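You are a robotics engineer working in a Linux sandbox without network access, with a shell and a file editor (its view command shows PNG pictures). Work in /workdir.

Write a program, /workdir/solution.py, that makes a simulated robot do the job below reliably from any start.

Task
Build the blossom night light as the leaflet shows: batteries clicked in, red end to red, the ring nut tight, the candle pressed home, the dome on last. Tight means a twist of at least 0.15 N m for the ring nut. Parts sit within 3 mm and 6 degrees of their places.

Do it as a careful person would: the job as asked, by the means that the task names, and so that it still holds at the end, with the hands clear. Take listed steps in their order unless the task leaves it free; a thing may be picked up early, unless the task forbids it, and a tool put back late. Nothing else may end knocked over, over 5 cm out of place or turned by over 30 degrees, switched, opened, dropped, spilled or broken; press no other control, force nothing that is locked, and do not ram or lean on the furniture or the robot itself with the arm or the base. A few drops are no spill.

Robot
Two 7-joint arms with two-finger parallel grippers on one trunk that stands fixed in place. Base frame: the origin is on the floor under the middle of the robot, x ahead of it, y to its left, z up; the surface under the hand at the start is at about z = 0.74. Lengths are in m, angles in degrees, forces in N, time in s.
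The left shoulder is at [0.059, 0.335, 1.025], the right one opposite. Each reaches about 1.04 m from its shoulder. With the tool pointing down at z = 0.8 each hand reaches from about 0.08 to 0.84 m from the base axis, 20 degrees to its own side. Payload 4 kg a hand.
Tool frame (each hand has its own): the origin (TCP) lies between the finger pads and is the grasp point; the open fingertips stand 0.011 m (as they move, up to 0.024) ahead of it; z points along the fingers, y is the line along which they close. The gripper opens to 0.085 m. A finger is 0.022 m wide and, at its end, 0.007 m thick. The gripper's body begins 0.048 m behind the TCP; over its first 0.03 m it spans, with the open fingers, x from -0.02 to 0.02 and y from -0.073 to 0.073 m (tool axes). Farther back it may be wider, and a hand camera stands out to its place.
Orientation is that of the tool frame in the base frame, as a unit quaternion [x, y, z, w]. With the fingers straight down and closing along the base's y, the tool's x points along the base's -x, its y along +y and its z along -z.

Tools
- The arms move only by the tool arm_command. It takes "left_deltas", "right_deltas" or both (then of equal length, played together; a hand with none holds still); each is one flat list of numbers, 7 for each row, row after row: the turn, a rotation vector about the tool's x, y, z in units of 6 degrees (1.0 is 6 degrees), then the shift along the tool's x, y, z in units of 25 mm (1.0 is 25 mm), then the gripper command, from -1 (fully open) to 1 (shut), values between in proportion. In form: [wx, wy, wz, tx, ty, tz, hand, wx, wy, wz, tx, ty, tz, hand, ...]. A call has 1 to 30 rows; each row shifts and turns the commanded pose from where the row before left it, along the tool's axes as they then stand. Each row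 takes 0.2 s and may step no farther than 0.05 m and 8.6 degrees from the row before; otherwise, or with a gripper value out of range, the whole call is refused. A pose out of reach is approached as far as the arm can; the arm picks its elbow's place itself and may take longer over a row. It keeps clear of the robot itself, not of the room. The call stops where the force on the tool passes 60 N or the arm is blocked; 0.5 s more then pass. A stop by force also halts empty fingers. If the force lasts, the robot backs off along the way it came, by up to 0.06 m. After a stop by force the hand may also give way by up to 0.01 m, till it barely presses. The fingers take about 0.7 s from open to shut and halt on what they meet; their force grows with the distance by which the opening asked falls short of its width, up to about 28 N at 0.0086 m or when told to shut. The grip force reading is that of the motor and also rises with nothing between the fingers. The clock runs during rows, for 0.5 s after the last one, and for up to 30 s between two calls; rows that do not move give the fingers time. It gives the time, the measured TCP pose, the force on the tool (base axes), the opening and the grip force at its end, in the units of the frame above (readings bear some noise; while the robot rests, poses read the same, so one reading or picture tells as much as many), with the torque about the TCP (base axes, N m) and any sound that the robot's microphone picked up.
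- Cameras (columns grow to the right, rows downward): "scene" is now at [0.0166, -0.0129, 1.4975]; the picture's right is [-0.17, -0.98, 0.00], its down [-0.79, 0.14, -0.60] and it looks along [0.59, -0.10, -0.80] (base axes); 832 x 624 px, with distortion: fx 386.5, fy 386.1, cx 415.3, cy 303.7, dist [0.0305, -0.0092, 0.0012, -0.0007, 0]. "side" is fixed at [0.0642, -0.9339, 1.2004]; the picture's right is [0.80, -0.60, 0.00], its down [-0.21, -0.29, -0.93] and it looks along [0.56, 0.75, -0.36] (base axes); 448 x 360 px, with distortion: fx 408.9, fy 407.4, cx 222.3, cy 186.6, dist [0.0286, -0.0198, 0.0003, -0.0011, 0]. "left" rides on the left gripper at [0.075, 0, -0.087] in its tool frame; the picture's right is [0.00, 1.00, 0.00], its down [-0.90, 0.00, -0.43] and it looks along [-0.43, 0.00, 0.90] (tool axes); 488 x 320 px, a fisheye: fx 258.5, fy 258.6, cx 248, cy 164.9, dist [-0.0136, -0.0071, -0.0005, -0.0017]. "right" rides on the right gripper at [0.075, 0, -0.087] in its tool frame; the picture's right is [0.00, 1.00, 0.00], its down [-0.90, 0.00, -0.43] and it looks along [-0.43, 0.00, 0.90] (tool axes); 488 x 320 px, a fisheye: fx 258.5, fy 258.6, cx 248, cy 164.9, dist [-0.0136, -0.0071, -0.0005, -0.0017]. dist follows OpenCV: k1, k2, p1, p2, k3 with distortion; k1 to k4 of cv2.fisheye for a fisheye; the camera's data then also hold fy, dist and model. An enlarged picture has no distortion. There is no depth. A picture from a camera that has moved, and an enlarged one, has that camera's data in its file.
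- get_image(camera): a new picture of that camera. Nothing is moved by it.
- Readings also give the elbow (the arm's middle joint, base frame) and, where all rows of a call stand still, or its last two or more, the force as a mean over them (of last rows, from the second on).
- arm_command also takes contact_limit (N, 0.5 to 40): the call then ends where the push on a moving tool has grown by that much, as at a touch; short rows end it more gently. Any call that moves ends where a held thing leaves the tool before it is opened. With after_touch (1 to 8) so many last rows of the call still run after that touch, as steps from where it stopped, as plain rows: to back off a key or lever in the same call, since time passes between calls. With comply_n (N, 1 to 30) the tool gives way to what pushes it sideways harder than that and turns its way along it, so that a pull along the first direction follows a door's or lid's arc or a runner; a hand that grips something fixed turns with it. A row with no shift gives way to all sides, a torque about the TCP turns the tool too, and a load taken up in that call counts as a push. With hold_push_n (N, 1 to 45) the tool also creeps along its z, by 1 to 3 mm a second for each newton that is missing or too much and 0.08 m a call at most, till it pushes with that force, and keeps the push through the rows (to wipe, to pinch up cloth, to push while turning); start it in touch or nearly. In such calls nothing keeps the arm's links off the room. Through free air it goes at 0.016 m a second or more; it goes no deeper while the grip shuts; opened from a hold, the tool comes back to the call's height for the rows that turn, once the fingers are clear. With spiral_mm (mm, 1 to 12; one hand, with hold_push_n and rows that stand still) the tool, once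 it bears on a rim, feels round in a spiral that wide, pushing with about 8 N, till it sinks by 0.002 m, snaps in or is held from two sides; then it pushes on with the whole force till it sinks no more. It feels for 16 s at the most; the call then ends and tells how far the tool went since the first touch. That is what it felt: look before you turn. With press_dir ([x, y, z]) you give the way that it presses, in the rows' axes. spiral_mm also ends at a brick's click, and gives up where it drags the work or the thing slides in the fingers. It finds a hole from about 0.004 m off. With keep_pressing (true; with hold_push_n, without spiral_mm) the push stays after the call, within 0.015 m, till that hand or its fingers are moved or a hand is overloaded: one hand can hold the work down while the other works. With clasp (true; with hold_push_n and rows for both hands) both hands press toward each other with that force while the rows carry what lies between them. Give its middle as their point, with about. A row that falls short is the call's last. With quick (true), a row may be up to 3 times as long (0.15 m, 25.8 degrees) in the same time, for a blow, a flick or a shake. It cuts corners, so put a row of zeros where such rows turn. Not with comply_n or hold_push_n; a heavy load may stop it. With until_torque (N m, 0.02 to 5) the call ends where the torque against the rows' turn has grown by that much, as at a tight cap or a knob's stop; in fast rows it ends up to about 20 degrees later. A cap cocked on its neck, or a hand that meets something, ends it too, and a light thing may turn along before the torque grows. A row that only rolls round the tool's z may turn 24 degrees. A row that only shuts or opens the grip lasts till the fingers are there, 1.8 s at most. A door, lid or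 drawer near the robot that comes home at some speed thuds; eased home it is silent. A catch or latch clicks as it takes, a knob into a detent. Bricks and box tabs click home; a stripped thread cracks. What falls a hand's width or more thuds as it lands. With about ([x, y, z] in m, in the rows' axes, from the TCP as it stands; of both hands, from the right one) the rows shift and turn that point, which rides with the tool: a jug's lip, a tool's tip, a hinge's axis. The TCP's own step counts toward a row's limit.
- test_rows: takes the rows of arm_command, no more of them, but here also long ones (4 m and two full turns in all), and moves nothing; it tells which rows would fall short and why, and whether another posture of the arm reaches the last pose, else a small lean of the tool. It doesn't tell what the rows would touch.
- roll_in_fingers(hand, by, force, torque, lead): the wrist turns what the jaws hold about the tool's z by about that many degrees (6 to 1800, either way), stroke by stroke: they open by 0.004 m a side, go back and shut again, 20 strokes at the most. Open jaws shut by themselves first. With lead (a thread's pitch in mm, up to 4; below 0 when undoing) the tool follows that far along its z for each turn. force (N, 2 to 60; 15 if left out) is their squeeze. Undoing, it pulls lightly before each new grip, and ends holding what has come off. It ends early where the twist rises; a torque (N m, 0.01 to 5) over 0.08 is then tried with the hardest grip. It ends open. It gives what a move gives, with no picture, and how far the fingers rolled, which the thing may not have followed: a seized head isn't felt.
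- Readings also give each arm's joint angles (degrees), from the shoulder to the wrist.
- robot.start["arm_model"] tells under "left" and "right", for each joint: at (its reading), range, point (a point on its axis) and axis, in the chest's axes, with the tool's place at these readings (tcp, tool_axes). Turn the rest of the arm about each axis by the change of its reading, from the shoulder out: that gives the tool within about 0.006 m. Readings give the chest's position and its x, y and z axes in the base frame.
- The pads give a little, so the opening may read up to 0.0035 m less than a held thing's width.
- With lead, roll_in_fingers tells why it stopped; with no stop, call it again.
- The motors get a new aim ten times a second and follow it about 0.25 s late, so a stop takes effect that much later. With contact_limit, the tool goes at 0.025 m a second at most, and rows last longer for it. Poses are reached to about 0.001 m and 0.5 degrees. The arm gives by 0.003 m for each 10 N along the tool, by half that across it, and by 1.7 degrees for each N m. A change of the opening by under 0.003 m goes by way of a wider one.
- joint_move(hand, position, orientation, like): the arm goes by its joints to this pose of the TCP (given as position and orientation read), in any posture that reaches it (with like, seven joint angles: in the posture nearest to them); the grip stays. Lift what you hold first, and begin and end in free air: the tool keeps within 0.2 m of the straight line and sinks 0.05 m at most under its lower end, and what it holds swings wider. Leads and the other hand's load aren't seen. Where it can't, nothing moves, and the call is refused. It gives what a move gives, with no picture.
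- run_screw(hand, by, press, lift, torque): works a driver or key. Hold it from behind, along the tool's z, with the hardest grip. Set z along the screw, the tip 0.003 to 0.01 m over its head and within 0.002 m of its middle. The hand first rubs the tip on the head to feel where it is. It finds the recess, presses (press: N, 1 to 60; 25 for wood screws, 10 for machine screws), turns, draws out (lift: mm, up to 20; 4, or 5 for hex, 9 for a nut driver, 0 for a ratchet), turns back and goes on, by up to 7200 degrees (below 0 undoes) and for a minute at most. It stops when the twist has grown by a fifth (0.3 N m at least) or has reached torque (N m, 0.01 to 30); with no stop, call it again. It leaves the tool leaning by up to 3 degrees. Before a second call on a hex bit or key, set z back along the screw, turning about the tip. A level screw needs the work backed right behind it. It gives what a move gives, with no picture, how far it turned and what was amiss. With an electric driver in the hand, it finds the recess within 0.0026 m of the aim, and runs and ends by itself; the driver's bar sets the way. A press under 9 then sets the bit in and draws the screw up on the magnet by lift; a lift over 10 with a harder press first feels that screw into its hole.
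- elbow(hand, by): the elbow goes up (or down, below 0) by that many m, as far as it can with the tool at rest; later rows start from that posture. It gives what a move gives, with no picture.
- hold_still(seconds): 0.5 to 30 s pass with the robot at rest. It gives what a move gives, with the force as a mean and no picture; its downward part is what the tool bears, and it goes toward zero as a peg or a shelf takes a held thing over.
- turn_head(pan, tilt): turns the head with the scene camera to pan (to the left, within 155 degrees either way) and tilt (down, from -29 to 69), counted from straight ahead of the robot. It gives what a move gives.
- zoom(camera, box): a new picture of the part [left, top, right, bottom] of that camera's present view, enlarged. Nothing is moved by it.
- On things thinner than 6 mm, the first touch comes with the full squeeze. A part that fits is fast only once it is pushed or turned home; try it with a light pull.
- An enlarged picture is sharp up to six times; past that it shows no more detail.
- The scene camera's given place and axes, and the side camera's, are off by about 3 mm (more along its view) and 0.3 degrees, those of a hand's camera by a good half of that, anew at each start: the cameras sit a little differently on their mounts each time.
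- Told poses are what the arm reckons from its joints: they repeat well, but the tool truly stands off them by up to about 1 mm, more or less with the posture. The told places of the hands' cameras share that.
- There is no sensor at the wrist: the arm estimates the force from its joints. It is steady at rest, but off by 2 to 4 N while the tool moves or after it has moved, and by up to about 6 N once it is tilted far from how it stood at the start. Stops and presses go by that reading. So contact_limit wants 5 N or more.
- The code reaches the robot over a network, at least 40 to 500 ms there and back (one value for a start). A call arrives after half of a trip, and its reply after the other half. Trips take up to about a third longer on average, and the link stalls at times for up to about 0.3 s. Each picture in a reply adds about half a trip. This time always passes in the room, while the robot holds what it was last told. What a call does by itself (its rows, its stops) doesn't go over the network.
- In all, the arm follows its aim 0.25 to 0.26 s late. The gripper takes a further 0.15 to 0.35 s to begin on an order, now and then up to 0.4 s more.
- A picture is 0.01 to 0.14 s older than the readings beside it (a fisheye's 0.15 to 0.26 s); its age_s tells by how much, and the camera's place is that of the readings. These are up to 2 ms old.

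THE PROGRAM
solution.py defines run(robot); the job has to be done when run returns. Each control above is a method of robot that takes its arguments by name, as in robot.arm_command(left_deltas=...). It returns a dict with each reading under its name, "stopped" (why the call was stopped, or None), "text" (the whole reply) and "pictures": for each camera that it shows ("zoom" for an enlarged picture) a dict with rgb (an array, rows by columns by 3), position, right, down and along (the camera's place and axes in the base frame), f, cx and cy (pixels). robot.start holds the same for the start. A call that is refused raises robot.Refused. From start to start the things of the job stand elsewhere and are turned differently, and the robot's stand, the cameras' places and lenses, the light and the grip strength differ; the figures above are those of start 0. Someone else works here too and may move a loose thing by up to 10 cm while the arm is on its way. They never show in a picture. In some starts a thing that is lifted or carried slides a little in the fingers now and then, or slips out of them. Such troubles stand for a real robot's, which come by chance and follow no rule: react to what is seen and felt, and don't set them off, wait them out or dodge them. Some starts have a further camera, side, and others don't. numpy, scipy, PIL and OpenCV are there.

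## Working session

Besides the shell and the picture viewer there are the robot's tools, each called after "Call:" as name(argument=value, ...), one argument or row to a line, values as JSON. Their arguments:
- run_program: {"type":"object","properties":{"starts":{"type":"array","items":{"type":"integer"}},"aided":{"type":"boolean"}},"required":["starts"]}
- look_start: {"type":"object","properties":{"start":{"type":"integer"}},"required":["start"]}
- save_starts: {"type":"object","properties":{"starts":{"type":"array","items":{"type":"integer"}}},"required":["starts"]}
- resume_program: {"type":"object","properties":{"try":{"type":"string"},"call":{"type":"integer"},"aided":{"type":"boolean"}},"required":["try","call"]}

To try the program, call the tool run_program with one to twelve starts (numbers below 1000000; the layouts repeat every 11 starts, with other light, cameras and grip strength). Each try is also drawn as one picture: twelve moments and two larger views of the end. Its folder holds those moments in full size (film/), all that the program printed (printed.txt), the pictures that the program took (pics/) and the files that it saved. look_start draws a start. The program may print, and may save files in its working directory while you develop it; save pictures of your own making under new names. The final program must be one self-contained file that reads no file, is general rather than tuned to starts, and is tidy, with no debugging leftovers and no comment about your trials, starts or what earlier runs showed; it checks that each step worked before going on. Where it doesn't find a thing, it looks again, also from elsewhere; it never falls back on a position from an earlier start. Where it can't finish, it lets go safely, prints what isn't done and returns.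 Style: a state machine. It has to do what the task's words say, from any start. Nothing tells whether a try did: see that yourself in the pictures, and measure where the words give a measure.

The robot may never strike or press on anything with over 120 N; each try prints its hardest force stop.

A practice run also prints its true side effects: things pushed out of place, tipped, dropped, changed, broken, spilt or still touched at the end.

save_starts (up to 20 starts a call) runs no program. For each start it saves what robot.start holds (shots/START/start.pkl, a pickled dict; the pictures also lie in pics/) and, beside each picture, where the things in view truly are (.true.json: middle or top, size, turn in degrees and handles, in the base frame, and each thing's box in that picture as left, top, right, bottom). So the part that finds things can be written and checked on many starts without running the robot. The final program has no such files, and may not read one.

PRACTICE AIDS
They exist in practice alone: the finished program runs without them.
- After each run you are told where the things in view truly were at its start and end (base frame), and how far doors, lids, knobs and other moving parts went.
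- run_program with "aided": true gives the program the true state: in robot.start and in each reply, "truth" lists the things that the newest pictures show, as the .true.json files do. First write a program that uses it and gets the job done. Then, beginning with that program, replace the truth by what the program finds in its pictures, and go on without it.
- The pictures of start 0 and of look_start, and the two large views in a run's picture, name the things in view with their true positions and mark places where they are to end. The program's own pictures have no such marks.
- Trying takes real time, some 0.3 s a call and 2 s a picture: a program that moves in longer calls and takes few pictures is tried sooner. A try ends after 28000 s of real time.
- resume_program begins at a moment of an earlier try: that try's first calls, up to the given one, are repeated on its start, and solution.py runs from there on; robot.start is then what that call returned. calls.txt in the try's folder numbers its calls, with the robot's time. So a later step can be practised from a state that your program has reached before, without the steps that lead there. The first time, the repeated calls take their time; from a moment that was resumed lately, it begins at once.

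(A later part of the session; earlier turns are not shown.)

```bash
cd /workdir && ls && wc -l src/* && cat inj.py && cat ov.py
```

```text
build.py
cases.py
col.py
dev.py
e1.py
e2.py
e3.py
e4.py
e5.py
e6.py
e_edit1.py
e_edit10.py
e_edit11.py
e_edit2.py
e_edit3.py
e_edit4.py
e_edit5.py
e_edit6.py
e_edit7.py
e_edit8.py
e_edit9.py
inj.py
lay.py
lg.sh
lib.py
mont.py
mos.py
ov.py
pic.py
pics
pl.sh
runs
shots
solution.py
src
src_019
start0
sub.py
t1.py
t_b.py
t_can.py
t_can2.py
t_col.py
t_deck.py
t_dome.py
t_dome2.py
t_dome3.py
t_fall.py
t_held.py
t_hs.py
t_lamp.py
t_load.py
t_map.py
t_meas.py
t_op.py
t_p2.py
t_plan.py
t_rack.py
t_rim.py
t_shape.py
t_show.py
t_slip.py
t_sur.py
t_sur2.py
t_x.py
v
   112 src/a_geom.py
    90 src/b_shapes.py
   239 src/c_vision.py
   306 src/d_find.py
   123 src/e_room.py
   285 src/f_robot.py
   180 src/g_plan.py
   317 src/h_bench.py
   517 src/i_job.py
  2169 total

# ---- fault injection (practice only)
_I = {}
_getattr = Spy.__getattr__
def _spy(s, name):
    f = _getattr(s, name)
    def call(**k):
        j = _S['job']; key = next((x for x in k if x.endswith('deltas')), None)
        arm = key and j.arms[key.startswith('right')]
        stack = [x.name for x in _tb.extract_stack()]
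        if arm and arm.held and 'travel' in stack and 'approach' in stack and 'park' not in stack and len(k[key]) > 35:
            kind = 'blossom' if arm.held.kind in BLOSSOMS else arm.held.kind
            n, p = _I['drops'].get(kind, (0, 0))
            if n and _I['rng'].random() < p:
                _I['drops'][kind] = (n - 1, p)
                rows = np.array(k[key]).reshape(-1, 7)[:26]
                at = len(rows) if _I['rng'].random() < .4 else _I['rng'].integers(2, len(rows))
                rows = np.vstack([rows[:at + 3], np.zeros((4, 7))]); rows[:, 6] = 1
                rows[at:, 6] = max(-1, 1 - 2 * (arm.opening + .012) / .085)
                log(f'INJECT {kind} row {at} of {len(k[key]) // 7}')
                k[key] = [float(x) for x in rows.ravel()]
                r = dict(f(**k)); r['text'] += ' left the tool'; arm.asked = r[arm.name + '_opening']
                return r
        return f(**k)
    return call
Spy.__getattr__ = _spy
Arm.load_has_slid = property(lambda self: abs(self.opening - self.held.closed) > 0.4 * MM or self.held.blindness > 0)
_run = run
def run(robot):
    seed = int(sum(abs(x) for x in list(robot.start['left_position']) + list(robot.start['right_position'])) * 1e4) + int(robot.start['pictures']['scene']['rgb'].sum() % 1000)
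    _I['rng'] = np.random.default_rng(seed)
    if _I['rng'].random() < EARLY:
        log('scenario early'); _I['drops'] = {'battery': (2, .6), 'deck': (2, .9), 'nut': (1, .9), 'candle': (1, 1)}
        SKIP.update(tighten='CANDLE', fit_leaf='DOME'); _I['drops']['dome'] = (1, 1)
    else:
        log('scenario late'); _I['drops'] = {'leaf': (2, .4), 'blossom': (3, .5)}
        SKIP.update(fit_battery='DECK', tighten='CANDLE')
    _run(robot)
EARLY = .45


# ---- development overlay
import re as _re, pickle as _pk, time as _time, traceback as _tb
HITCHES = 6
SKIP = {}
_LOG = open('log.txt', 'w', buffering=1)
_S = {'truth': [], 'call': 0, 'pic': 0, 't': 0, 'all': {}}
def log(*a): print(*a, file=_LOG)
def fv(v, k=1000, d=1): return '[' + ' '.join(f'{x*k:.{d}f}' for x in v) + ']'
_NAME = {'pink': 'blossom pick', 'yellow': 'blossom pick', 'leaf': 'leaf pick', 'battery': 'battery', 'nut': 'ring nut', 'candle': 'electric candle', 'deck': 'deck', 'dome': 'dome', 'base': 'lamp base'}
_MID = {'pink': 25.5, 'yellow': 25.5, 'leaf': 22, 'battery': 0, 'nut': 5.5, 'candle': 42.5, 'deck': 11, 'dome': 77.5, 'base': 32}
def versus(kind, pose, truth=None):
    c = pose(Z * _MID[kind] * MM)
    s = f'{kind} {fv(c)} y{pose.yaw:.1f} t{pose.tilt:.1f} h{heading(pose.axis):.0f}'
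    ts = [t for t in (truth or _S['truth']) if t['name'] == _NAME[kind]]
    if ts:
        t = min(ts, key=lambda t: norm(np.array(t['centre']) - c))
        s += f" ERR {fv(c - t['centre'])} true y{t['yaw']:.0f} t{t['tilt']}"
    return s
class Spy:
    def __init__(s, robot): s._r = robot; s.start = robot.start; s.Refused = robot.Refused
    def __getattr__(s, name):
        f = getattr(s._r, name)
        def call(**k):
            r = f(**k); _S['call'] += 1
            if 'truth' in r and r.get('pictures'): _S['truth'] = r['truth']
            if r.get('pictures'):
                _S['pic'] += 1; log(f"  #{_S['call']} pic {k.get('camera')}")
            elif 'time' in r:
                _S['t'] = r['time']
                h = k.get('hand') or ('left' if 'left_deltas' in k else 'right')
                p = Pose(np.array(r[h + '_position']), Rotation.from_quat(r[h + '_orientation']).as_matrix())
                o = {a: b for a, b in k.items() if 'deltas' not in a and a != 'press_dir'}
                n = len(k.get(h + '_deltas', [])) // 7
                extra = ' '.join(l for l in r['text'].split('\n') if (l.split(':')[0].strip() not in r or 'heard' in l or 'out of reach' in l) and l.strip())
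                extra = _re.sub(r'stopped in row (\d+) \(\w+ hand\): ', r'STOP\1 ', extra); extra = _re.sub(r'; the commanded pose (is now the measured one|now lies on[^.]*\.?)', '', extra).replace('the force on the tool changed by as much as was asked', 'touch')[:200]
                o = ' '.join(f'{a[:4]}{b}' for a, b in o.items())
                arm = _S['job'].arms[h == 'right'] if 'job' in _S else None
                log(f"  #{_S['call']} {r['time']:.0f}s {h[0]}{n} {fv(p.p)} f{heading(p.R[:,0]):.0f} l{between(p.axis,-Z):.0f} op{r[h+'_opening']*1000:.1f} F{fv(r[h+'_ft_force'],1,0)} j7 {r[h+'_joint angles'][0]:.0f},{r[h+'_joint angles'][1]:.0f},{r[h+'_joint angles'][6]:.0f}/{arm.side*arm.roll_at(p) if arm else 0:.0f} {o} {extra or r['stopped'] or ''}")
            return r
        return call
def _after(cls, name, report):
    f = getattr(cls, name)
    def g(self, *a, **k):
        t0 = _time.process_time(); r = f(self, *a, **k)
        try: report(self, r, _time.process_time() - t0, *a)
        except Exception: log(_tb.format_exc())
        return r
    setattr(cls, name, g)
def _show(j, p, thing):
    if p is None: return f'NO PLAN {thing.kind} {fv(thing.pose.p)}'
    put = j.frames[p.place.frame] @ p.put
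    return f'plan {thing.kind} {fv(thing.pose.p, d=0)} t{thing.pose.tilt:.0f} {p.arm.name} c{p.cost:.1f} w{p.grasp.width*1000:.0f} take f{heading(p.take.R[:,0]):.0f} l{between(p.take.axis,-Z):.0f} -> {p.place.frame} {p.place.slot or ""} f{heading(put.R[:,0]):.0f} l{between(put.axis,-Z):.0f}'
_DUMP = open('cases.pkl', 'wb')
def _dump(what, **k): _pk.dump(dict(what=what, **k), _DUMP); _DUMP.flush()
def inhand(arm):
    ts = [t for t in _S['truth'] if t['name'] == _NAME[arm.held.kind]]
    if not ts: return ''
    t = min(ts, key=lambda t: norm(np.array(t['centre']) - arm.pose.p))
    return 'TRUEin ' + fv(arm.pose.inverse()(t['centre']))
_look = Camera.look
def _lk(self, *a):
    v = _look(self, *a)
    j = _S['job']; P = lambda p: p and (p.p, p.R); arm = {a.name: a for a in j.arms}.get(self.name)
    v.call = _S['call']
    _dump('view', call=v.call, cam=self.name, pose=P(v.pose), f=v.focal, c=v.centre, balance=self.balance, hidden=v.hidden, truth=_S['truth'], tool=P(v.mount), opening=arm and arm.opening,
          held=arm and arm.held and (arm.held.kind, P(arm.held.pose), arm.held.point, arm.held.width), lamp=P(j.lamp), boards={k: P(p) for k, p in j.boards.items()},
          fitted={k: (t.kind, P(t.pose)) for k, t in j.fitted.items()}, loose=[(t.kind, P(t.pose)) for t in j.loose], why=[f.name for f in _tb.extract_stack()][-6:-1],
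          arms={k: x for k, x in j.readings.items() if k.startswith(('left_', 'right_'))}, point=a[0])
    if self.name == 'scene':
        for t in _S['truth']: _S['all'][(t['name'], *np.round(t['centre'], 2))] = t
    return v
Camera.look = _lk
_ov = Bench.overview
def _ovw(self): _S['all'] = {}; return _ov(self)
Bench.overview = _ovw
_after(Bench, 'survey', lambda j, r, dt, *a: log(f'survey {dt:.0f}s boards', {k: (fv(p.p), round(p.yaw, 1)) for k, p in j.boards.items()}, *['\n   ' + versus(t.kind, t.pose, list(_S['all'].values())) + f' s{t.score:.2f}' for t in j.loose + [Thing('base', j.lamp)]]))
_after(Camera, 'calibrate', lambda c, r, dt, s, *a: log('calib', c.name, fv(c.error.p), fv(np.degrees(cv2.Rodrigues(c.error.R)[0].ravel()), 1, 2), [len(x[1]) for x in s], 'place', fv(r.p), round(r.yaw, 1), 'balance', c.balance))
_after(Bench, 'measure', lambda j, r, dt, arm, t, h: log(f'measure {dt:.0f}s', versus(t.kind, t.pose)))
_after(Bench, 'watch_lamp', lambda j, r, dt, *a: log(f'lamp {dt:.0f}s', versus('base', j.lamp), '|', versus('deck', j.lamp + Z * RIM_TOP) if 'deck' in j.fitted else ''))
_after(Bench, 'glance_at_lamp', lambda j, r, dt, *a: log(f'glance {dt:.0f}s', versus('base', j.lamp)))
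_after(Bench, 'watch_rack', lambda j, r, dt, *a: log('rack', fv(j.boards['rack'].p), round(j.boards['rack'].yaw, 1)))
_after(Bench, 'watch_load', lambda j, r, dt, arm, *a: log(f'load {r is not None}', versus(arm.held.kind, arm.pose @ arm.held.pose), 'in', fv(arm.held.pose(Z * _MID[arm.held.kind] * MM)), fv(arm.held.pose.axis[:2], 57.3), inhand(arm)))
_after(Bench, 'sight_axis', lambda j, r, dt, arm: log('sight', versus(arm.held.kind, arm.pose @ arm.held.pose), fv(arm.held.pose.axis[:2], 57.3), inhand(arm)))
_after(Job, 'plan_for', lambda j, r, dt, t, *a: log(_show(j, r, t), f'{dt:.0f}s'))
_after(Job, 'sits', lambda j, r, dt, v, t, *a: log('sits', r, versus(t.kind, j.lamp @ t.pose)))
_fit = fit
def fit(matches, *a, **k):
    r = _fit(matches, *a, **k)
    if matches[0].pixels >= 96 and _S.get('job') and _S['job'].head and matches[0].view.pose.p[2] < 1.4: log(f'    fit {matches[0].kind} {r[1]:.2f}')
    return r
for _n in ('prepare', 'fit_battery', 'fit_deck', 'fit_nut', 'tighten', 'fit_candle', 'fit_leaf', 'fit_blossom', 'inspect', 'fit_dome', 'recover', 'finish'):
    def _mk(n, f):
        def g(self):
            log(f"=== {n} at {_S['t']:.0f}s call {_S['call']}")
            try: return f(self)
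            except Exception as e:
                log('!!!', repr(e)); 
                if not isinstance(e, Hitch): log(_tb.format_exc())
                raise
        return g
    setattr(Job, _n, _mk(_n, getattr(Job, _n)))
def run(robot):
    j = _S['job'] = Job(Spy(robot))
    j.MAX_HITCHES = HITCHES
    for name, state in SKIP.items(): setattr(j, name, lambda state=state: getattr(State, state))
    j.run()
    print('robot time', round(_S['t']), 'calls', _S['call'], 'pics', _S['pic'])
```

```bash
cd /workdir && cat src/i_job.py
```

```text
# ----------------------------------------------------------------------------------------------------- the job

NUT_START, NUT_SEAT, THREAD_PITCH = 56.5 * MM, 52 * MM, 1.5 * MM
CANDLE_SEAT = 52.5 * MM
# Where a pick or the dome is tried round the aim (mm): toward the hand's camera and sideways.
PROBES = ((0, 0), (2, 0), (-2, 0), (0, 2), (0, -2), (4, 0), (-4, 0))


class State(enum.Enum):
    PREPARE = 'finding the parts'
    BATTERIES = 'clicking in the batteries'
    DECK = 'setting the deck on the base'
    NUT = 'setting the ring nut on the post'
    TIGHTEN = 'tightening the ring nut'
    CANDLE = 'pressing the candle home'
    LEAVES = 'planting the leaves'
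    BLOSSOMS = 'planting the blossoms'
    INSPECT = 'checking the picks'
    DOME = 'setting the dome on'
    DONE = 'done'


class Job(Bench):
    """The steps of the leaflet, one state each."""

    MAX_HITCHES = 8  # in a row, with no further part fitted

    def __init__(self, robot):
        super().__init__(robot)
        self.troubles = (Hitch, robot.Refused, ValueError, cv2.error)
        self.screwed = 0.0
        self.plan = None
        self.setbacks = 0

    def run(self):
        steps = {
            State.PREPARE: self.prepare, State.BATTERIES: self.fit_battery, State.DECK: self.fit_deck,
            State.NUT: self.fit_nut, State.TIGHTEN: self.tighten, State.CANDLE: self.fit_candle,
            State.LEAVES: self.fit_leaf, State.BLOSSOMS: self.fit_blossom, State.INSPECT: self.inspect,
            State.DOME: self.fit_dome,
        }
        state, hitches, troubled, most_fitted = State.PREPARE, 0, False, 0
        while state is not State.DONE and hitches <= self.MAX_HITCHES:
            try:
                if troubled:
                    self.recover()
                state, troubled = steps[state](), False
            except self.troubles as trouble:
                print(f'While {state.value}: {trouble}')
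                hitches, troubled = hitches + 1, True
            if len(self.fitted) > most_fitted:
                hitches, most_fitted = 0, len(self.fitted)
        self.finish()
        states = list(State)
        undone = [left.value for left in states[states.index(state):-1]]
        print('Not done: ' + ', '.join(undone) + '.' if undone else 'The night light is built.')

    def recover(self):
        """Gets the hands clear and looks at the table again. A part that keeps failing is laid down for a new grip."""
        for arm in self.arms:
            self.withdraw(arm)
        self.survey()
        self.setbacks += 1
        for arm in self.arms:
            if arm.held and self.setbacks > 1:
                self.lay_down(arm)
                self.survey()
        if not any(arm.held for arm in self.arms):
            self.clear_lamp()

    def clear_lamp(self):
        """Takes parts that have fallen onto the lamp off it, after the picks that stand in the way of that."""
        for thing in [t for t in self.loose if t.lying and norm(flat(t.middle - self.lamp.p)) < 0.08]:
            arm = self.nearest_arm(thing.middle)
            arm.asked = 0.085
            self.measure(arm, thing, self.viewpoint(arm, thing.middle, 0.1, heading(thing.middle - arm.shoulder)))
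            while not self.fetch(thing, self.table_stops(thing)):
                self.unplant_near(thing)
            self.rest_at_stop(self.plan)

    def unplant_near(self, fallen):
        """Moves the planted pick that is nearest to a fallen part to the rack."""
        planted = {slot: Thing(t.kind, self.lamp @ t.pose) for slot, t in self.fitted.items() if t.kind in PICKS}
        for slot in sorted(planted, key=lambda slot: norm(flat(planted[slot].middle - fallen.middle)))[:3]:
            home = self.fitted.pop(slot)
            self.loose.append(planted[slot])
            if self.fetch(planted[slot], self.rack_stops(planted[slot])):
                return self.rest_at_stop(self.plan)
            self.fitted[slot] = home
            self.loose.pop()
        raise Hitch(f'no hand can get at the {fallen.kind} on the lamp')

    def finish(self):
        for arm in self.arms:
            try:
                self.withdraw(arm)
                if arm.held:
                    self.lay_down(arm)
                self.park(arm)
            except self.troubles as trouble:
                print(f'While clearing the {arm.name} hand: {trouble}')

    @staticmethod
    def withdraw(arm):
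        if not arm.held and arm.asked < arm.opening - 2 * MM:
            arm.release()
        if arm.pose.p[2] < 0.93:
            with contextlib.suppress(Hitch):
                arm.lift(0.06)

    def lay_down(self, arm):
        """Sets what a hand holds on a free spot of the table."""
        part = arm.pose @ arm.held.pose
        lowest = Thing(arm.held.kind, part).lowest
        spots = self.free_spots(0.1 if arm.held.kind in ('deck', 'dome') else 0.06) or self.free_spots(0.04)
        for spot in sorted(spots, key=lambda spot: norm(spot - vec(0.5, 0.15 * arm.side, TABLE))):
            facing = heading(spot - arm.shoulder) - heading(arm.pose.R[:, 0])
            tool = arm.pose.turned(turn(Z, facing), part.p) + level(spot - part.p, TABLE - lowest)
            if standing_cost(arm, tool, (arm.opening + 7 * MM,), Z * 0.04, self.room()) is not None:
                self.go(arm, tool + Z * 0.04)
                self.lower(arm, tool, 0.015, past=3 * MM)
                self.let_go(arm)
                return
        raise Hitch(f'there is no room to lay the {arm.held.kind} down')

    # ---- getting a part to where it goes

    def free_spots(self, radius):
        room, disc = self.room(), lathe((2, radius / MM - 25), (2, radius / MM / 3))
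        return [spot for spot in self.bare_spots(radius, 0.03) if room.clearance(spot + disc) > 25 * MM]

    def rack_stops(self, thing):
        """The free holes of the rack in which a pick can wait for a better grip or for the other hand."""
        if thing.kind not in PICKS or 'rack' not in self.boards:
            return []
        rack, shoulder = self.boards['rack'], self.nearest_arm(self.lamp.p).shoulder
        others = [other for other in self.loose if other is not thing or not thing.lying]
        return [Place('rack', Pose(hole - Z * PICK_DEPTH), True, 52, cost=8 * norm(rack(hole) - shoulder))
                for hole in RACK_HOLES if all(norm(flat(other.middle - rack(hole))) > 0.045 for other in others)]

    def table_stops(self, thing):
        """Places on the table where a part can wait, the most promising first."""
        if not thing.lying and thing.kind != 'nut':
            return []
        rotation = turn(Y, 95 if thing.inverted else MARKS[thing.kind].lean)
        corners = np.vstack(pieces_of(thing.kind, Pose(np.zeros(3), rotation)))
        centred = Pose(-level((corners.min(0) + corners.max(0)) / 2, corners[:, 2].min()), rotation)
        chosen = []
        for spot in sorted(self.free_spots(0.065) or self.free_spots(0.045), key=lambda spot: norm(spot - X * 0.45)):
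            if len(chosen) < 4 and all(norm(spot - other) > 0.08 for other in chosen):
                chosen.append(spot)
        return [Place('room', upright(spot, yaw) @ centred, not thing.lying, 60)
                for spot in chosen for yaw in ((180, 0, 90, 270) if thing.lying else (0,))]

    def plan_for(self, thing, places, arms, stay=None):
        """The best way to get a part to one of the places, or to a stop from which it gets there more easily."""
        room = self.room(without=thing)

        def best(part, goals, hands=self.arms, near=None):
            return best_plan(part, goals, hands, self.frames, room, near)

        def resting_at(stop):
            return settled(Thing(thing.kind, self.frames[stop.frame] @ stop.pose))

        def route(part, hands=self.arms, near=None):
            """The whole cost and the first leg of the way, straight or by the rack."""
            direct = best(part, places, hands, near)
            cost = direct.cost if direct else np.inf
            holes = self.rack_stops(thing) if cost > 9 else []
            while holes and (leg := best(part, holes, hands, near)):
                onward = best(resting_at(leg.place), places)
                if onward:
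                    return (cost, direct) if cost < leg.cost + onward.cost else (leg.cost + onward.cost, leg)
                holes.remove(leg.place)
            return cost, direct

        if not places or places[0].frame != 'lamp':
            return best(thing, places, arms, stay) if places else None
        total, plan = route(thing, arms, stay)
        for stop in self.table_stops(thing) if total > 28 else []:
            first = best(thing, [stop], arms, stay)
            rest = route(resting_at(stop))[0] if first else np.inf
            if rest < np.inf:
                return first if first.cost + rest < total else plan
        return plan

    def bring(self, places_by_kind):
        """Gets a part into a hand that can set it at one of the places for its kind. Returns the plan for that."""
        for _ in range(5):
            if not any(arm.held for arm in self.arms):
                self.take(places_by_kind)
            if self.plan.place.frame == 'lamp':
                return self.plan
            self.rest_at_stop(self.plan)
        raise Hitch('the part does not get to the lamp')

    def take(self, places_by_kind):
        if not any(thing.kind in places_by_kind for thing in self.loose):
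            self.survey()
        if not any(thing.kind in places_by_kind for thing in self.loose):
            self.search(list(places_by_kind))
        owner = self.nearest_arm(self.lamp.p)
        things = sorted((thing for thing in self.loose if thing.kind in places_by_kind),
                        key=lambda t: norm(t.middle - owner.shoulder) + t.lying * (t.kind in PICKS))
        if not any(self.fetch(thing, places_by_kind[thing.kind]) for thing in things):
            raise Hitch('no hand can get at the part')

    def fetch(self, thing, places):
        """Measures a part and grips it for its way to one of the places. Returns False where there is no such way."""
        plan = self.plan_for(thing, places, self.arms)
        for _ in range(2 if plan else 0):
            arm = plan.arm
            arm.asked = 0.085
            self.measure(arm, thing, plan.take + Z * 0.035 + plan.take.axis * -0.025)
            plan = self.plan_for(thing, places, [arm], plan.take) or self.plan_for(thing, places, self.arms)
            if plan is None or plan.arm is arm:
                break
        if plan:
            self.grip(thing, plan)
        return plan is not None

    def grip(self, thing, plan):
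        arm, grasp = plan.arm, plan.grasp
        arm.asked = grasp.opening
        self.go(arm, plan.take + jaws_up(plan.take) * 0.035, without=thing)
        if arm.move(plan.take, contact_limit=8) and norm(arm.pose.p - plan.take.p) > 2 * MM:
            raise Hitch(f'the hand met something on its way down to the {thing.kind}')
        arm.grip(0)
        if not -5 * MM < arm.opening - grasp.width < 3.5 * MM:
            raise Hitch(f'the fingers did not close on the {thing.kind}')
        self.loose.remove(thing)
        arm.held, grasp.closed, self.plan, self.setbacks = grasp, arm.opening, plan, 0
        self.dome_taken |= thing.kind == 'dome'
        if thing.kind in PICKS and not thing.lying:
            grasp.pose = arm.pose.inverse() @ thing.pose
        else:
            grasp.pose = grasp.pose + (plan.take.p[2] - arm.pose.p[2]) * (Z @ arm.pose.R)
        self.watch_load(arm, 'gripped')
        arm.lift(0.045)

    def put_pose(self, plan):
        """The tool pose that sets the part, as it now sits in the fingers, at its place."""
        frame, held = self.frames[plan.place.frame], plan.arm.held.pose
        goal, rotation = frame @ plan.place.pose, (frame @ plan.put).R
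        if plan.grasp.kind == 'deck':
            rotation = goal.R @ held.R.T
        rotation = swing(rotation @ held.axis, goal.axis) @ rotation
        return Pose(goal.p - rotation @ held.p, rotation)

    def approach(self, plan, height, since='carried'):
        """Carries the part over its place and measures both there. Returns the tool pose that sets it down."""
        arm, place, large = plan.arm, plan.place, plan.grasp.kind in ('deck', 'dome')
        if large and not self.glance_at_lamp(arm):
            self.park(arm)
            self.glance_at_lamp(arm)
        self.go(arm, self.put_pose(plan) + Z * height)
        if place.frame == 'lamp':
            self.watch_lamp(arm, 0 if large else 10)
        elif place.frame == 'rack':
            self.watch_rack(arm, self.boards['rack'](place.pose.p))
        view = self.watch_load(arm, since)
        tool = self.put_pose(plan)
        if view and plan.grasp.kind in PICKS and place.frame != 'room':
            hole = self.frames[place.frame](place.pose.p) + Z * PICK_DEPTH
            for pixel in hole_pixels(view, [hole])[1]:
                offset = view.at_height(pixel, hole[2]) - hole
                tool += offset * (norm(offset) < 5 * MM)
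        return tool

    @staticmethod
    def lower(arm, tool, clear, limit=6, past=0.0, step=0.004):
        """Comes down to a tool pose from a height over it, stopping at a touch. Returns the height that is left."""
        arm.sounds = ''
        if arm.move(tool + Z * clear, contact_limit=10) and not arm.is_at(tool + Z * clear, 2 * MM, 2):
            raise Hitch(f'the {arm.held.kind} met something on its way down')
        arm.move(tool + -Z * past, step, contact_limit=limit)
        return arm.pose.p[2] - tool.p[2]

    @staticmethod
    def press_home(arm, pushes):
        """Presses harder and harder until the part snaps in. Returns whether it did."""
        for force, spiral in pushes:
            if 'snap' not in arm.sounds:
                arm.press(force, spiral)
        return 'snap' in arm.sounds

    @staticmethod
    def let_go(arm, rise=0.05):
        part = arm.pose @ arm.held.pose
        arm.release()
        arm.lift(rise)
        return part

    def rest_at_stop(self, plan):
        if plan.place.frame == 'rack':
            part = self.plant(plan)
        else:
            if self.lower(plan.arm, self.approach(plan, 0.03), 0.008, past=MM) > 6 * MM:
                raise Hitch('something is in the way on the table')
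            part = self.let_go(plan.arm)
        self.loose.append(settled(Thing(plan.grasp.kind, part)))

    def probe(self, arm, tool, probes=PROBES):
        """Lowers a pick into its hole or the dome round the deck, trying round the aim where it meets the surface.
        Returns whether it went down."""
        forward = unit(flat(tool.R[:, 0]))
        for along, beside in probes:
            aim = tool + (forward * along + cross(Z, forward) * beside) * MM
            left = self.lower(arm, aim, PICK_DEPTH + 4 * MM, limit=5, past=2 * MM, step=1.5 * MM)
            if 2 * MM < left < 6.5 * MM:
                arm.move(aim + -Z * 2 * MM, 1.5 * MM, contact_limit=6)
            if arm.pose.p[2] - tool.p[2] < 3 * MM:
                return True
            arm.shift(Z * (tool.p[2] + PICK_DEPTH + 4 * MM - arm.pose.p[2]))
        return False

    def plant(self, plan):
        """Sticks a pick into its hole and lets go. Returns the pick's pose."""
        arm = plan.arm
        for since in ('carried', 'pushed', 'pushed'):
            tool = self.approach(plan, 0.04) if since == 'carried' else None
            if arm.held.blindness and (tool is None or arm.load_has_slid):
                self.sight_axis(arm)
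                tool = self.approach(plan, 0.04, 'sighted')
            sank = self.probe(arm, tool or self.approach(plan, 0.04, since))
            if sank and (self.watch_load(arm, 'pushed') or since != 'carried'):
                part, goal = arm.pose @ arm.held.pose, self.frames[plan.place.frame] @ plan.place.pose
                if part.tilt < 12 and norm(part.p - goal.p) < 7 * MM:
                    self.let_go(arm)
                    return goal.turned(turn(Z, part.yaw - goal.yaw))
            arm.lift(0.025)
        raise Hitch(f'the {plan.grasp.kind} pick does not find its hole')

    def sits(self, view, thing, within=4 * MM):
        """Whether a picture shows a fitted part in its place."""
        pose = self.lamp @ thing.pose
        others = [piece for other in self.built if other.kind in PICKS + ('candle',)
                  and norm(other.pose.p - pose.p) > 5 * MM for piece in hull_of(other.kind, other.pose)]
        seen, score = fit([Match(thing.kind, view, pose, hidden=others)], pose, resting_freedoms(thing.kind, pose))
        return score > 0.35 and norm(seen.p - pose.p) < within

    @contextlib.contextmanager
    def on_trial(self, slot, thing):
        """Counts a part as fitted unless the checks that follow find otherwise."""
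        self.fitted[slot] = thing
        try:
            yield
        except Hitch:
            del self.fitted[slot]
            raise

    # ---- the states

    def prepare(self):
        self.calibrate()
        return State.BATTERIES

    def fit_battery(self):
        places = [Place('lamp', Pose(holder, turn(X, -90)), False, 21, slot=('battery', i))
                  for i, holder in enumerate(HOLDERS) if ('battery', i) not in self.fitted]
        if not places:
            return State.DECK
        plan = self.bring({'battery': places})
        arm = plan.arm
        for since, along in (('carried', 0), ('pushed', -MM), ('pushed', MM)):
            tool = self.approach(plan, 0.06, since) + self.lamp.R @ Y * along
            left = self.lower(arm, tool, 0.016, limit=12, past=8 * MM)
            if self.press_home(arm, [(20, 0)] if left < 10 * MM else []):
                self.let_go(arm, 0.07)
                self.fitted[plan.place.slot] = Thing('battery', plan.place.pose)
                self.watch_lamp(arm)
                return State.BATTERIES
            arm.lift(0.04)
        raise Hitch('the battery does not click in')

    def fit_deck(self):
        place = Place('lamp', Pose(Z * RIM_TOP), False, 9, drop=0.05)
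        plan = self.bring({'deck': [place]})
        arm = plan.arm
        tool = self.approach(plan, 0.05)
        if self.lower(arm, tool, 0.04, past=6 * MM) > 0.025:
            arm.press(10, spiral=4)
        for angle in (3, -6, 9, -12):
            if 2.5 * MM < arm.pose.p[2] - tool.p[2] < 0.025:
                arm.shift(Z * 5 * MM)
                arm.move(arm.pose.turned(turn(Z, angle), self.lamp.p))
                arm.shift(Z * (tool.p[2] - 6 * MM - arm.pose.p[2]), 0.004, contact_limit=6)
        if not -4 * MM < arm.pose.p[2] - tool.p[2] < 2.5 * MM:
            raise Hitch('the deck does not come to rest on the base')
        self.let_go(arm, 0.08)
        with self.on_trial('deck', Thing('deck', place.pose)):
            self.watch_lamp(arm)
        return State.NUT

    def fit_nut(self):
        plan = self.bring({'nut': [Place('lamp', Pose(Z * NUT_START), True, 1)]})
        arm = plan.arm
        tool = self.approach(plan, 0.04)
        if self.lower(arm, tool, 0.013, past=MM) > 4 * MM:
            arm.press(10, spiral=3)
        if arm.pose.p[2] - tool.p[2] > 4 * MM:
            raise Hitch('the ring nut does not go over the post')
        arm.release(14 * MM)
        self.fitted['nut'], self.screwed = Thing('nut', Pose(Z * NUT_SEAT)), 0.0
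        return State.TIGHTEN

    def tighten(self):
        """Screws the nut down. It is tight when the whole lamp, pressed to the table, starts to turn with it, which
        takes about twice the twist that is asked for."""
        if 'nut' not in self.fitted:
            return State.NUT
        arm = self.plan.arm
        width, stroke = GRIPS['nut'][1] * MM, 300
        arm.asked = width + 14 * MM
        if norm(flat(arm.pose.p - self.lamp.p)) > 0.01 or arm.pose.p[2] > TABLE + 0.1:
            self.go(arm, self.viewpoint(arm, self.lamp.p, 0.14))
        self.watch_lamp(arm)
        while self.screwed < 2200:
            height = max(NUT_START - THREAD_PITCH * self.screwed / 360, NUT_SEAT) + 3 * MM + tip(width)
            over = Pose(self.lamp.p + Z * height, tool_rotation(heading(arm.pose.R[:, 0])))
            arm.move(over, contact_limit=10 if arm.pose.p[2] > over.p[2] + 5 * MM else None)
            arm.command(arm.rolling(arm.pose, -30 * round((arm.roll + stroke / 2) / 30)) or [arm.pose])
            arm.grip(0)
            if abs(arm.opening - width) > 3 * MM:
                if not self.screwed:
                    del self.fitted['nut']
                raise Hitch('the fingers did not close on the ring nut')
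            arm.shift(-Z * 1.5 * MM)
            yaw, turned = self.lamp.yaw, 0
            while turned < stroke:
                step = min(stroke - turned, max(15, 720 - self.screwed))
                arm.command(arm.rolling(arm.pose, step, advance=THREAD_PITCH * step / 360))
                turned, self.screwed = turned + step, self.screwed + step
                self.watch_lamp(arm, 20)
                if wrap(yaw - self.lamp.yaw) > 8:
                    arm.release(14 * MM)
                    arm.lift(0.06)
                    return State.CANDLE
            arm.release(14 * MM)
        self.screwed = 720
        raise Hitch('the ring nut does not get tight')

    def fit_candle(self):
        place = Place('lamp', Pose(Z * CANDLE_SEAT), True, 48)
        plan = self.bring({'candle': [place]})
        arm = plan.arm
        for since in ('carried', 'sighted', 'pushed'):
            if since == 'sighted':
                self.sight_axis(arm)
            tool = self.approach(plan, 0.04, since)
            self.lower(arm, tool, 0.017, past=3 * MM)
            self.press_home(arm, [(15, 3)])
            if self.press_home(arm, [(20, 0), (26, 0)] if arm.pose.p[2] - tool.p[2] < 7 * MM else []):
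                self.let_go(arm, 0.07)
                self.fitted['candle'] = Thing('candle', place.pose)
                return State.LEAVES
            arm.lift(0.03)
        raise Hitch('the candle does not snap home')

    def fit_pick(self, kinds):
        """Plants one more pick of these kinds. Returns False when their holes are all filled."""
        places = {}
        for i, (hole, kind) in enumerate(zip(DECK_HOLES, DECK_PATTERN)):
            if kind in kinds and ('pick', i) not in self.fitted:
                place = Place('lamp', Pose(hole + Z * (RIM_TOP - PICK_DEPTH)), True, 45, slot=('pick', i))
                places.setdefault(kind, []).append(place)
        if places:
            plan = self.bring(places)
            pose = self.plant(plan)
            thing = Thing(plan.grasp.kind, self.lamp.inverse() @ pose)
            with self.on_trial(plan.place.slot, thing):
                if not self.sits(self.watch_lamp(plan.arm), thing):
                    raise Hitch(f'the {thing.kind} pick does not stand in its hole')
        return bool(places)

    def fit_leaf(self):
        return State.LEAVES if self.fit_pick(('leaf',)) else State.BLOSSOMS

    def fit_blossom(self):
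        return State.BLOSSOMS if self.fit_pick(('leaf',)) or self.fit_pick(BLOSSOMS) else State.INSPECT

    def inspect(self):
        doubtful = [slot for slot, thing in self.fitted.items() if thing.kind in PICKS]
        if len(doubtful) < len(DECK_HOLES):
            return State.LEAVES
        arm = self.plan.arm
        arm.asked = 0.085
        for angle in (0, 100, -100):
            self.go(arm, self.viewpoint(arm, self.lamp.p, 0.2, heading(self.lamp.p - arm.shoulder) + angle))
            view = self.watch_lamp(arm)
            doubtful = [slot for slot in doubtful if not self.sits(view, self.fitted[slot])]
            if not doubtful:
                return State.DOME
        for slot in doubtful:
            del self.fitted[slot]
        raise Hitch('not every pick stands in its hole')

    def fit_dome(self):
        place = Place('lamp', Pose(Z * RIM_TOP), True, 33, drop=0.125)
        plan = self.bring({'dome': [place]})
        arm = plan.arm
        tool = self.approach(plan, 0.125)
        if self.lower(arm, tool + Z * 0.02, 0.085, limit=5) > 3 * MM or not self.probe(arm, tool, PROBES[:5]):
            arm.lift(0.125)
            raise Hitch('the dome does not go down')
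        dome = Thing('dome', self.let_go(arm, 0.06))
        self.loose.append(dome)
        arm.asked = 0.085
        self.measure(arm, dome, arm.pose)
        self.watch_lamp(arm, 0)
        if norm(dome.pose.p - self.lamp(place.pose.p)) > 6 * MM or dome.pose.tilt > 6:
            raise Hitch('the dome does not sit on the base')
        return State.DONE


def run(robot):
    Job(robot).run()
```

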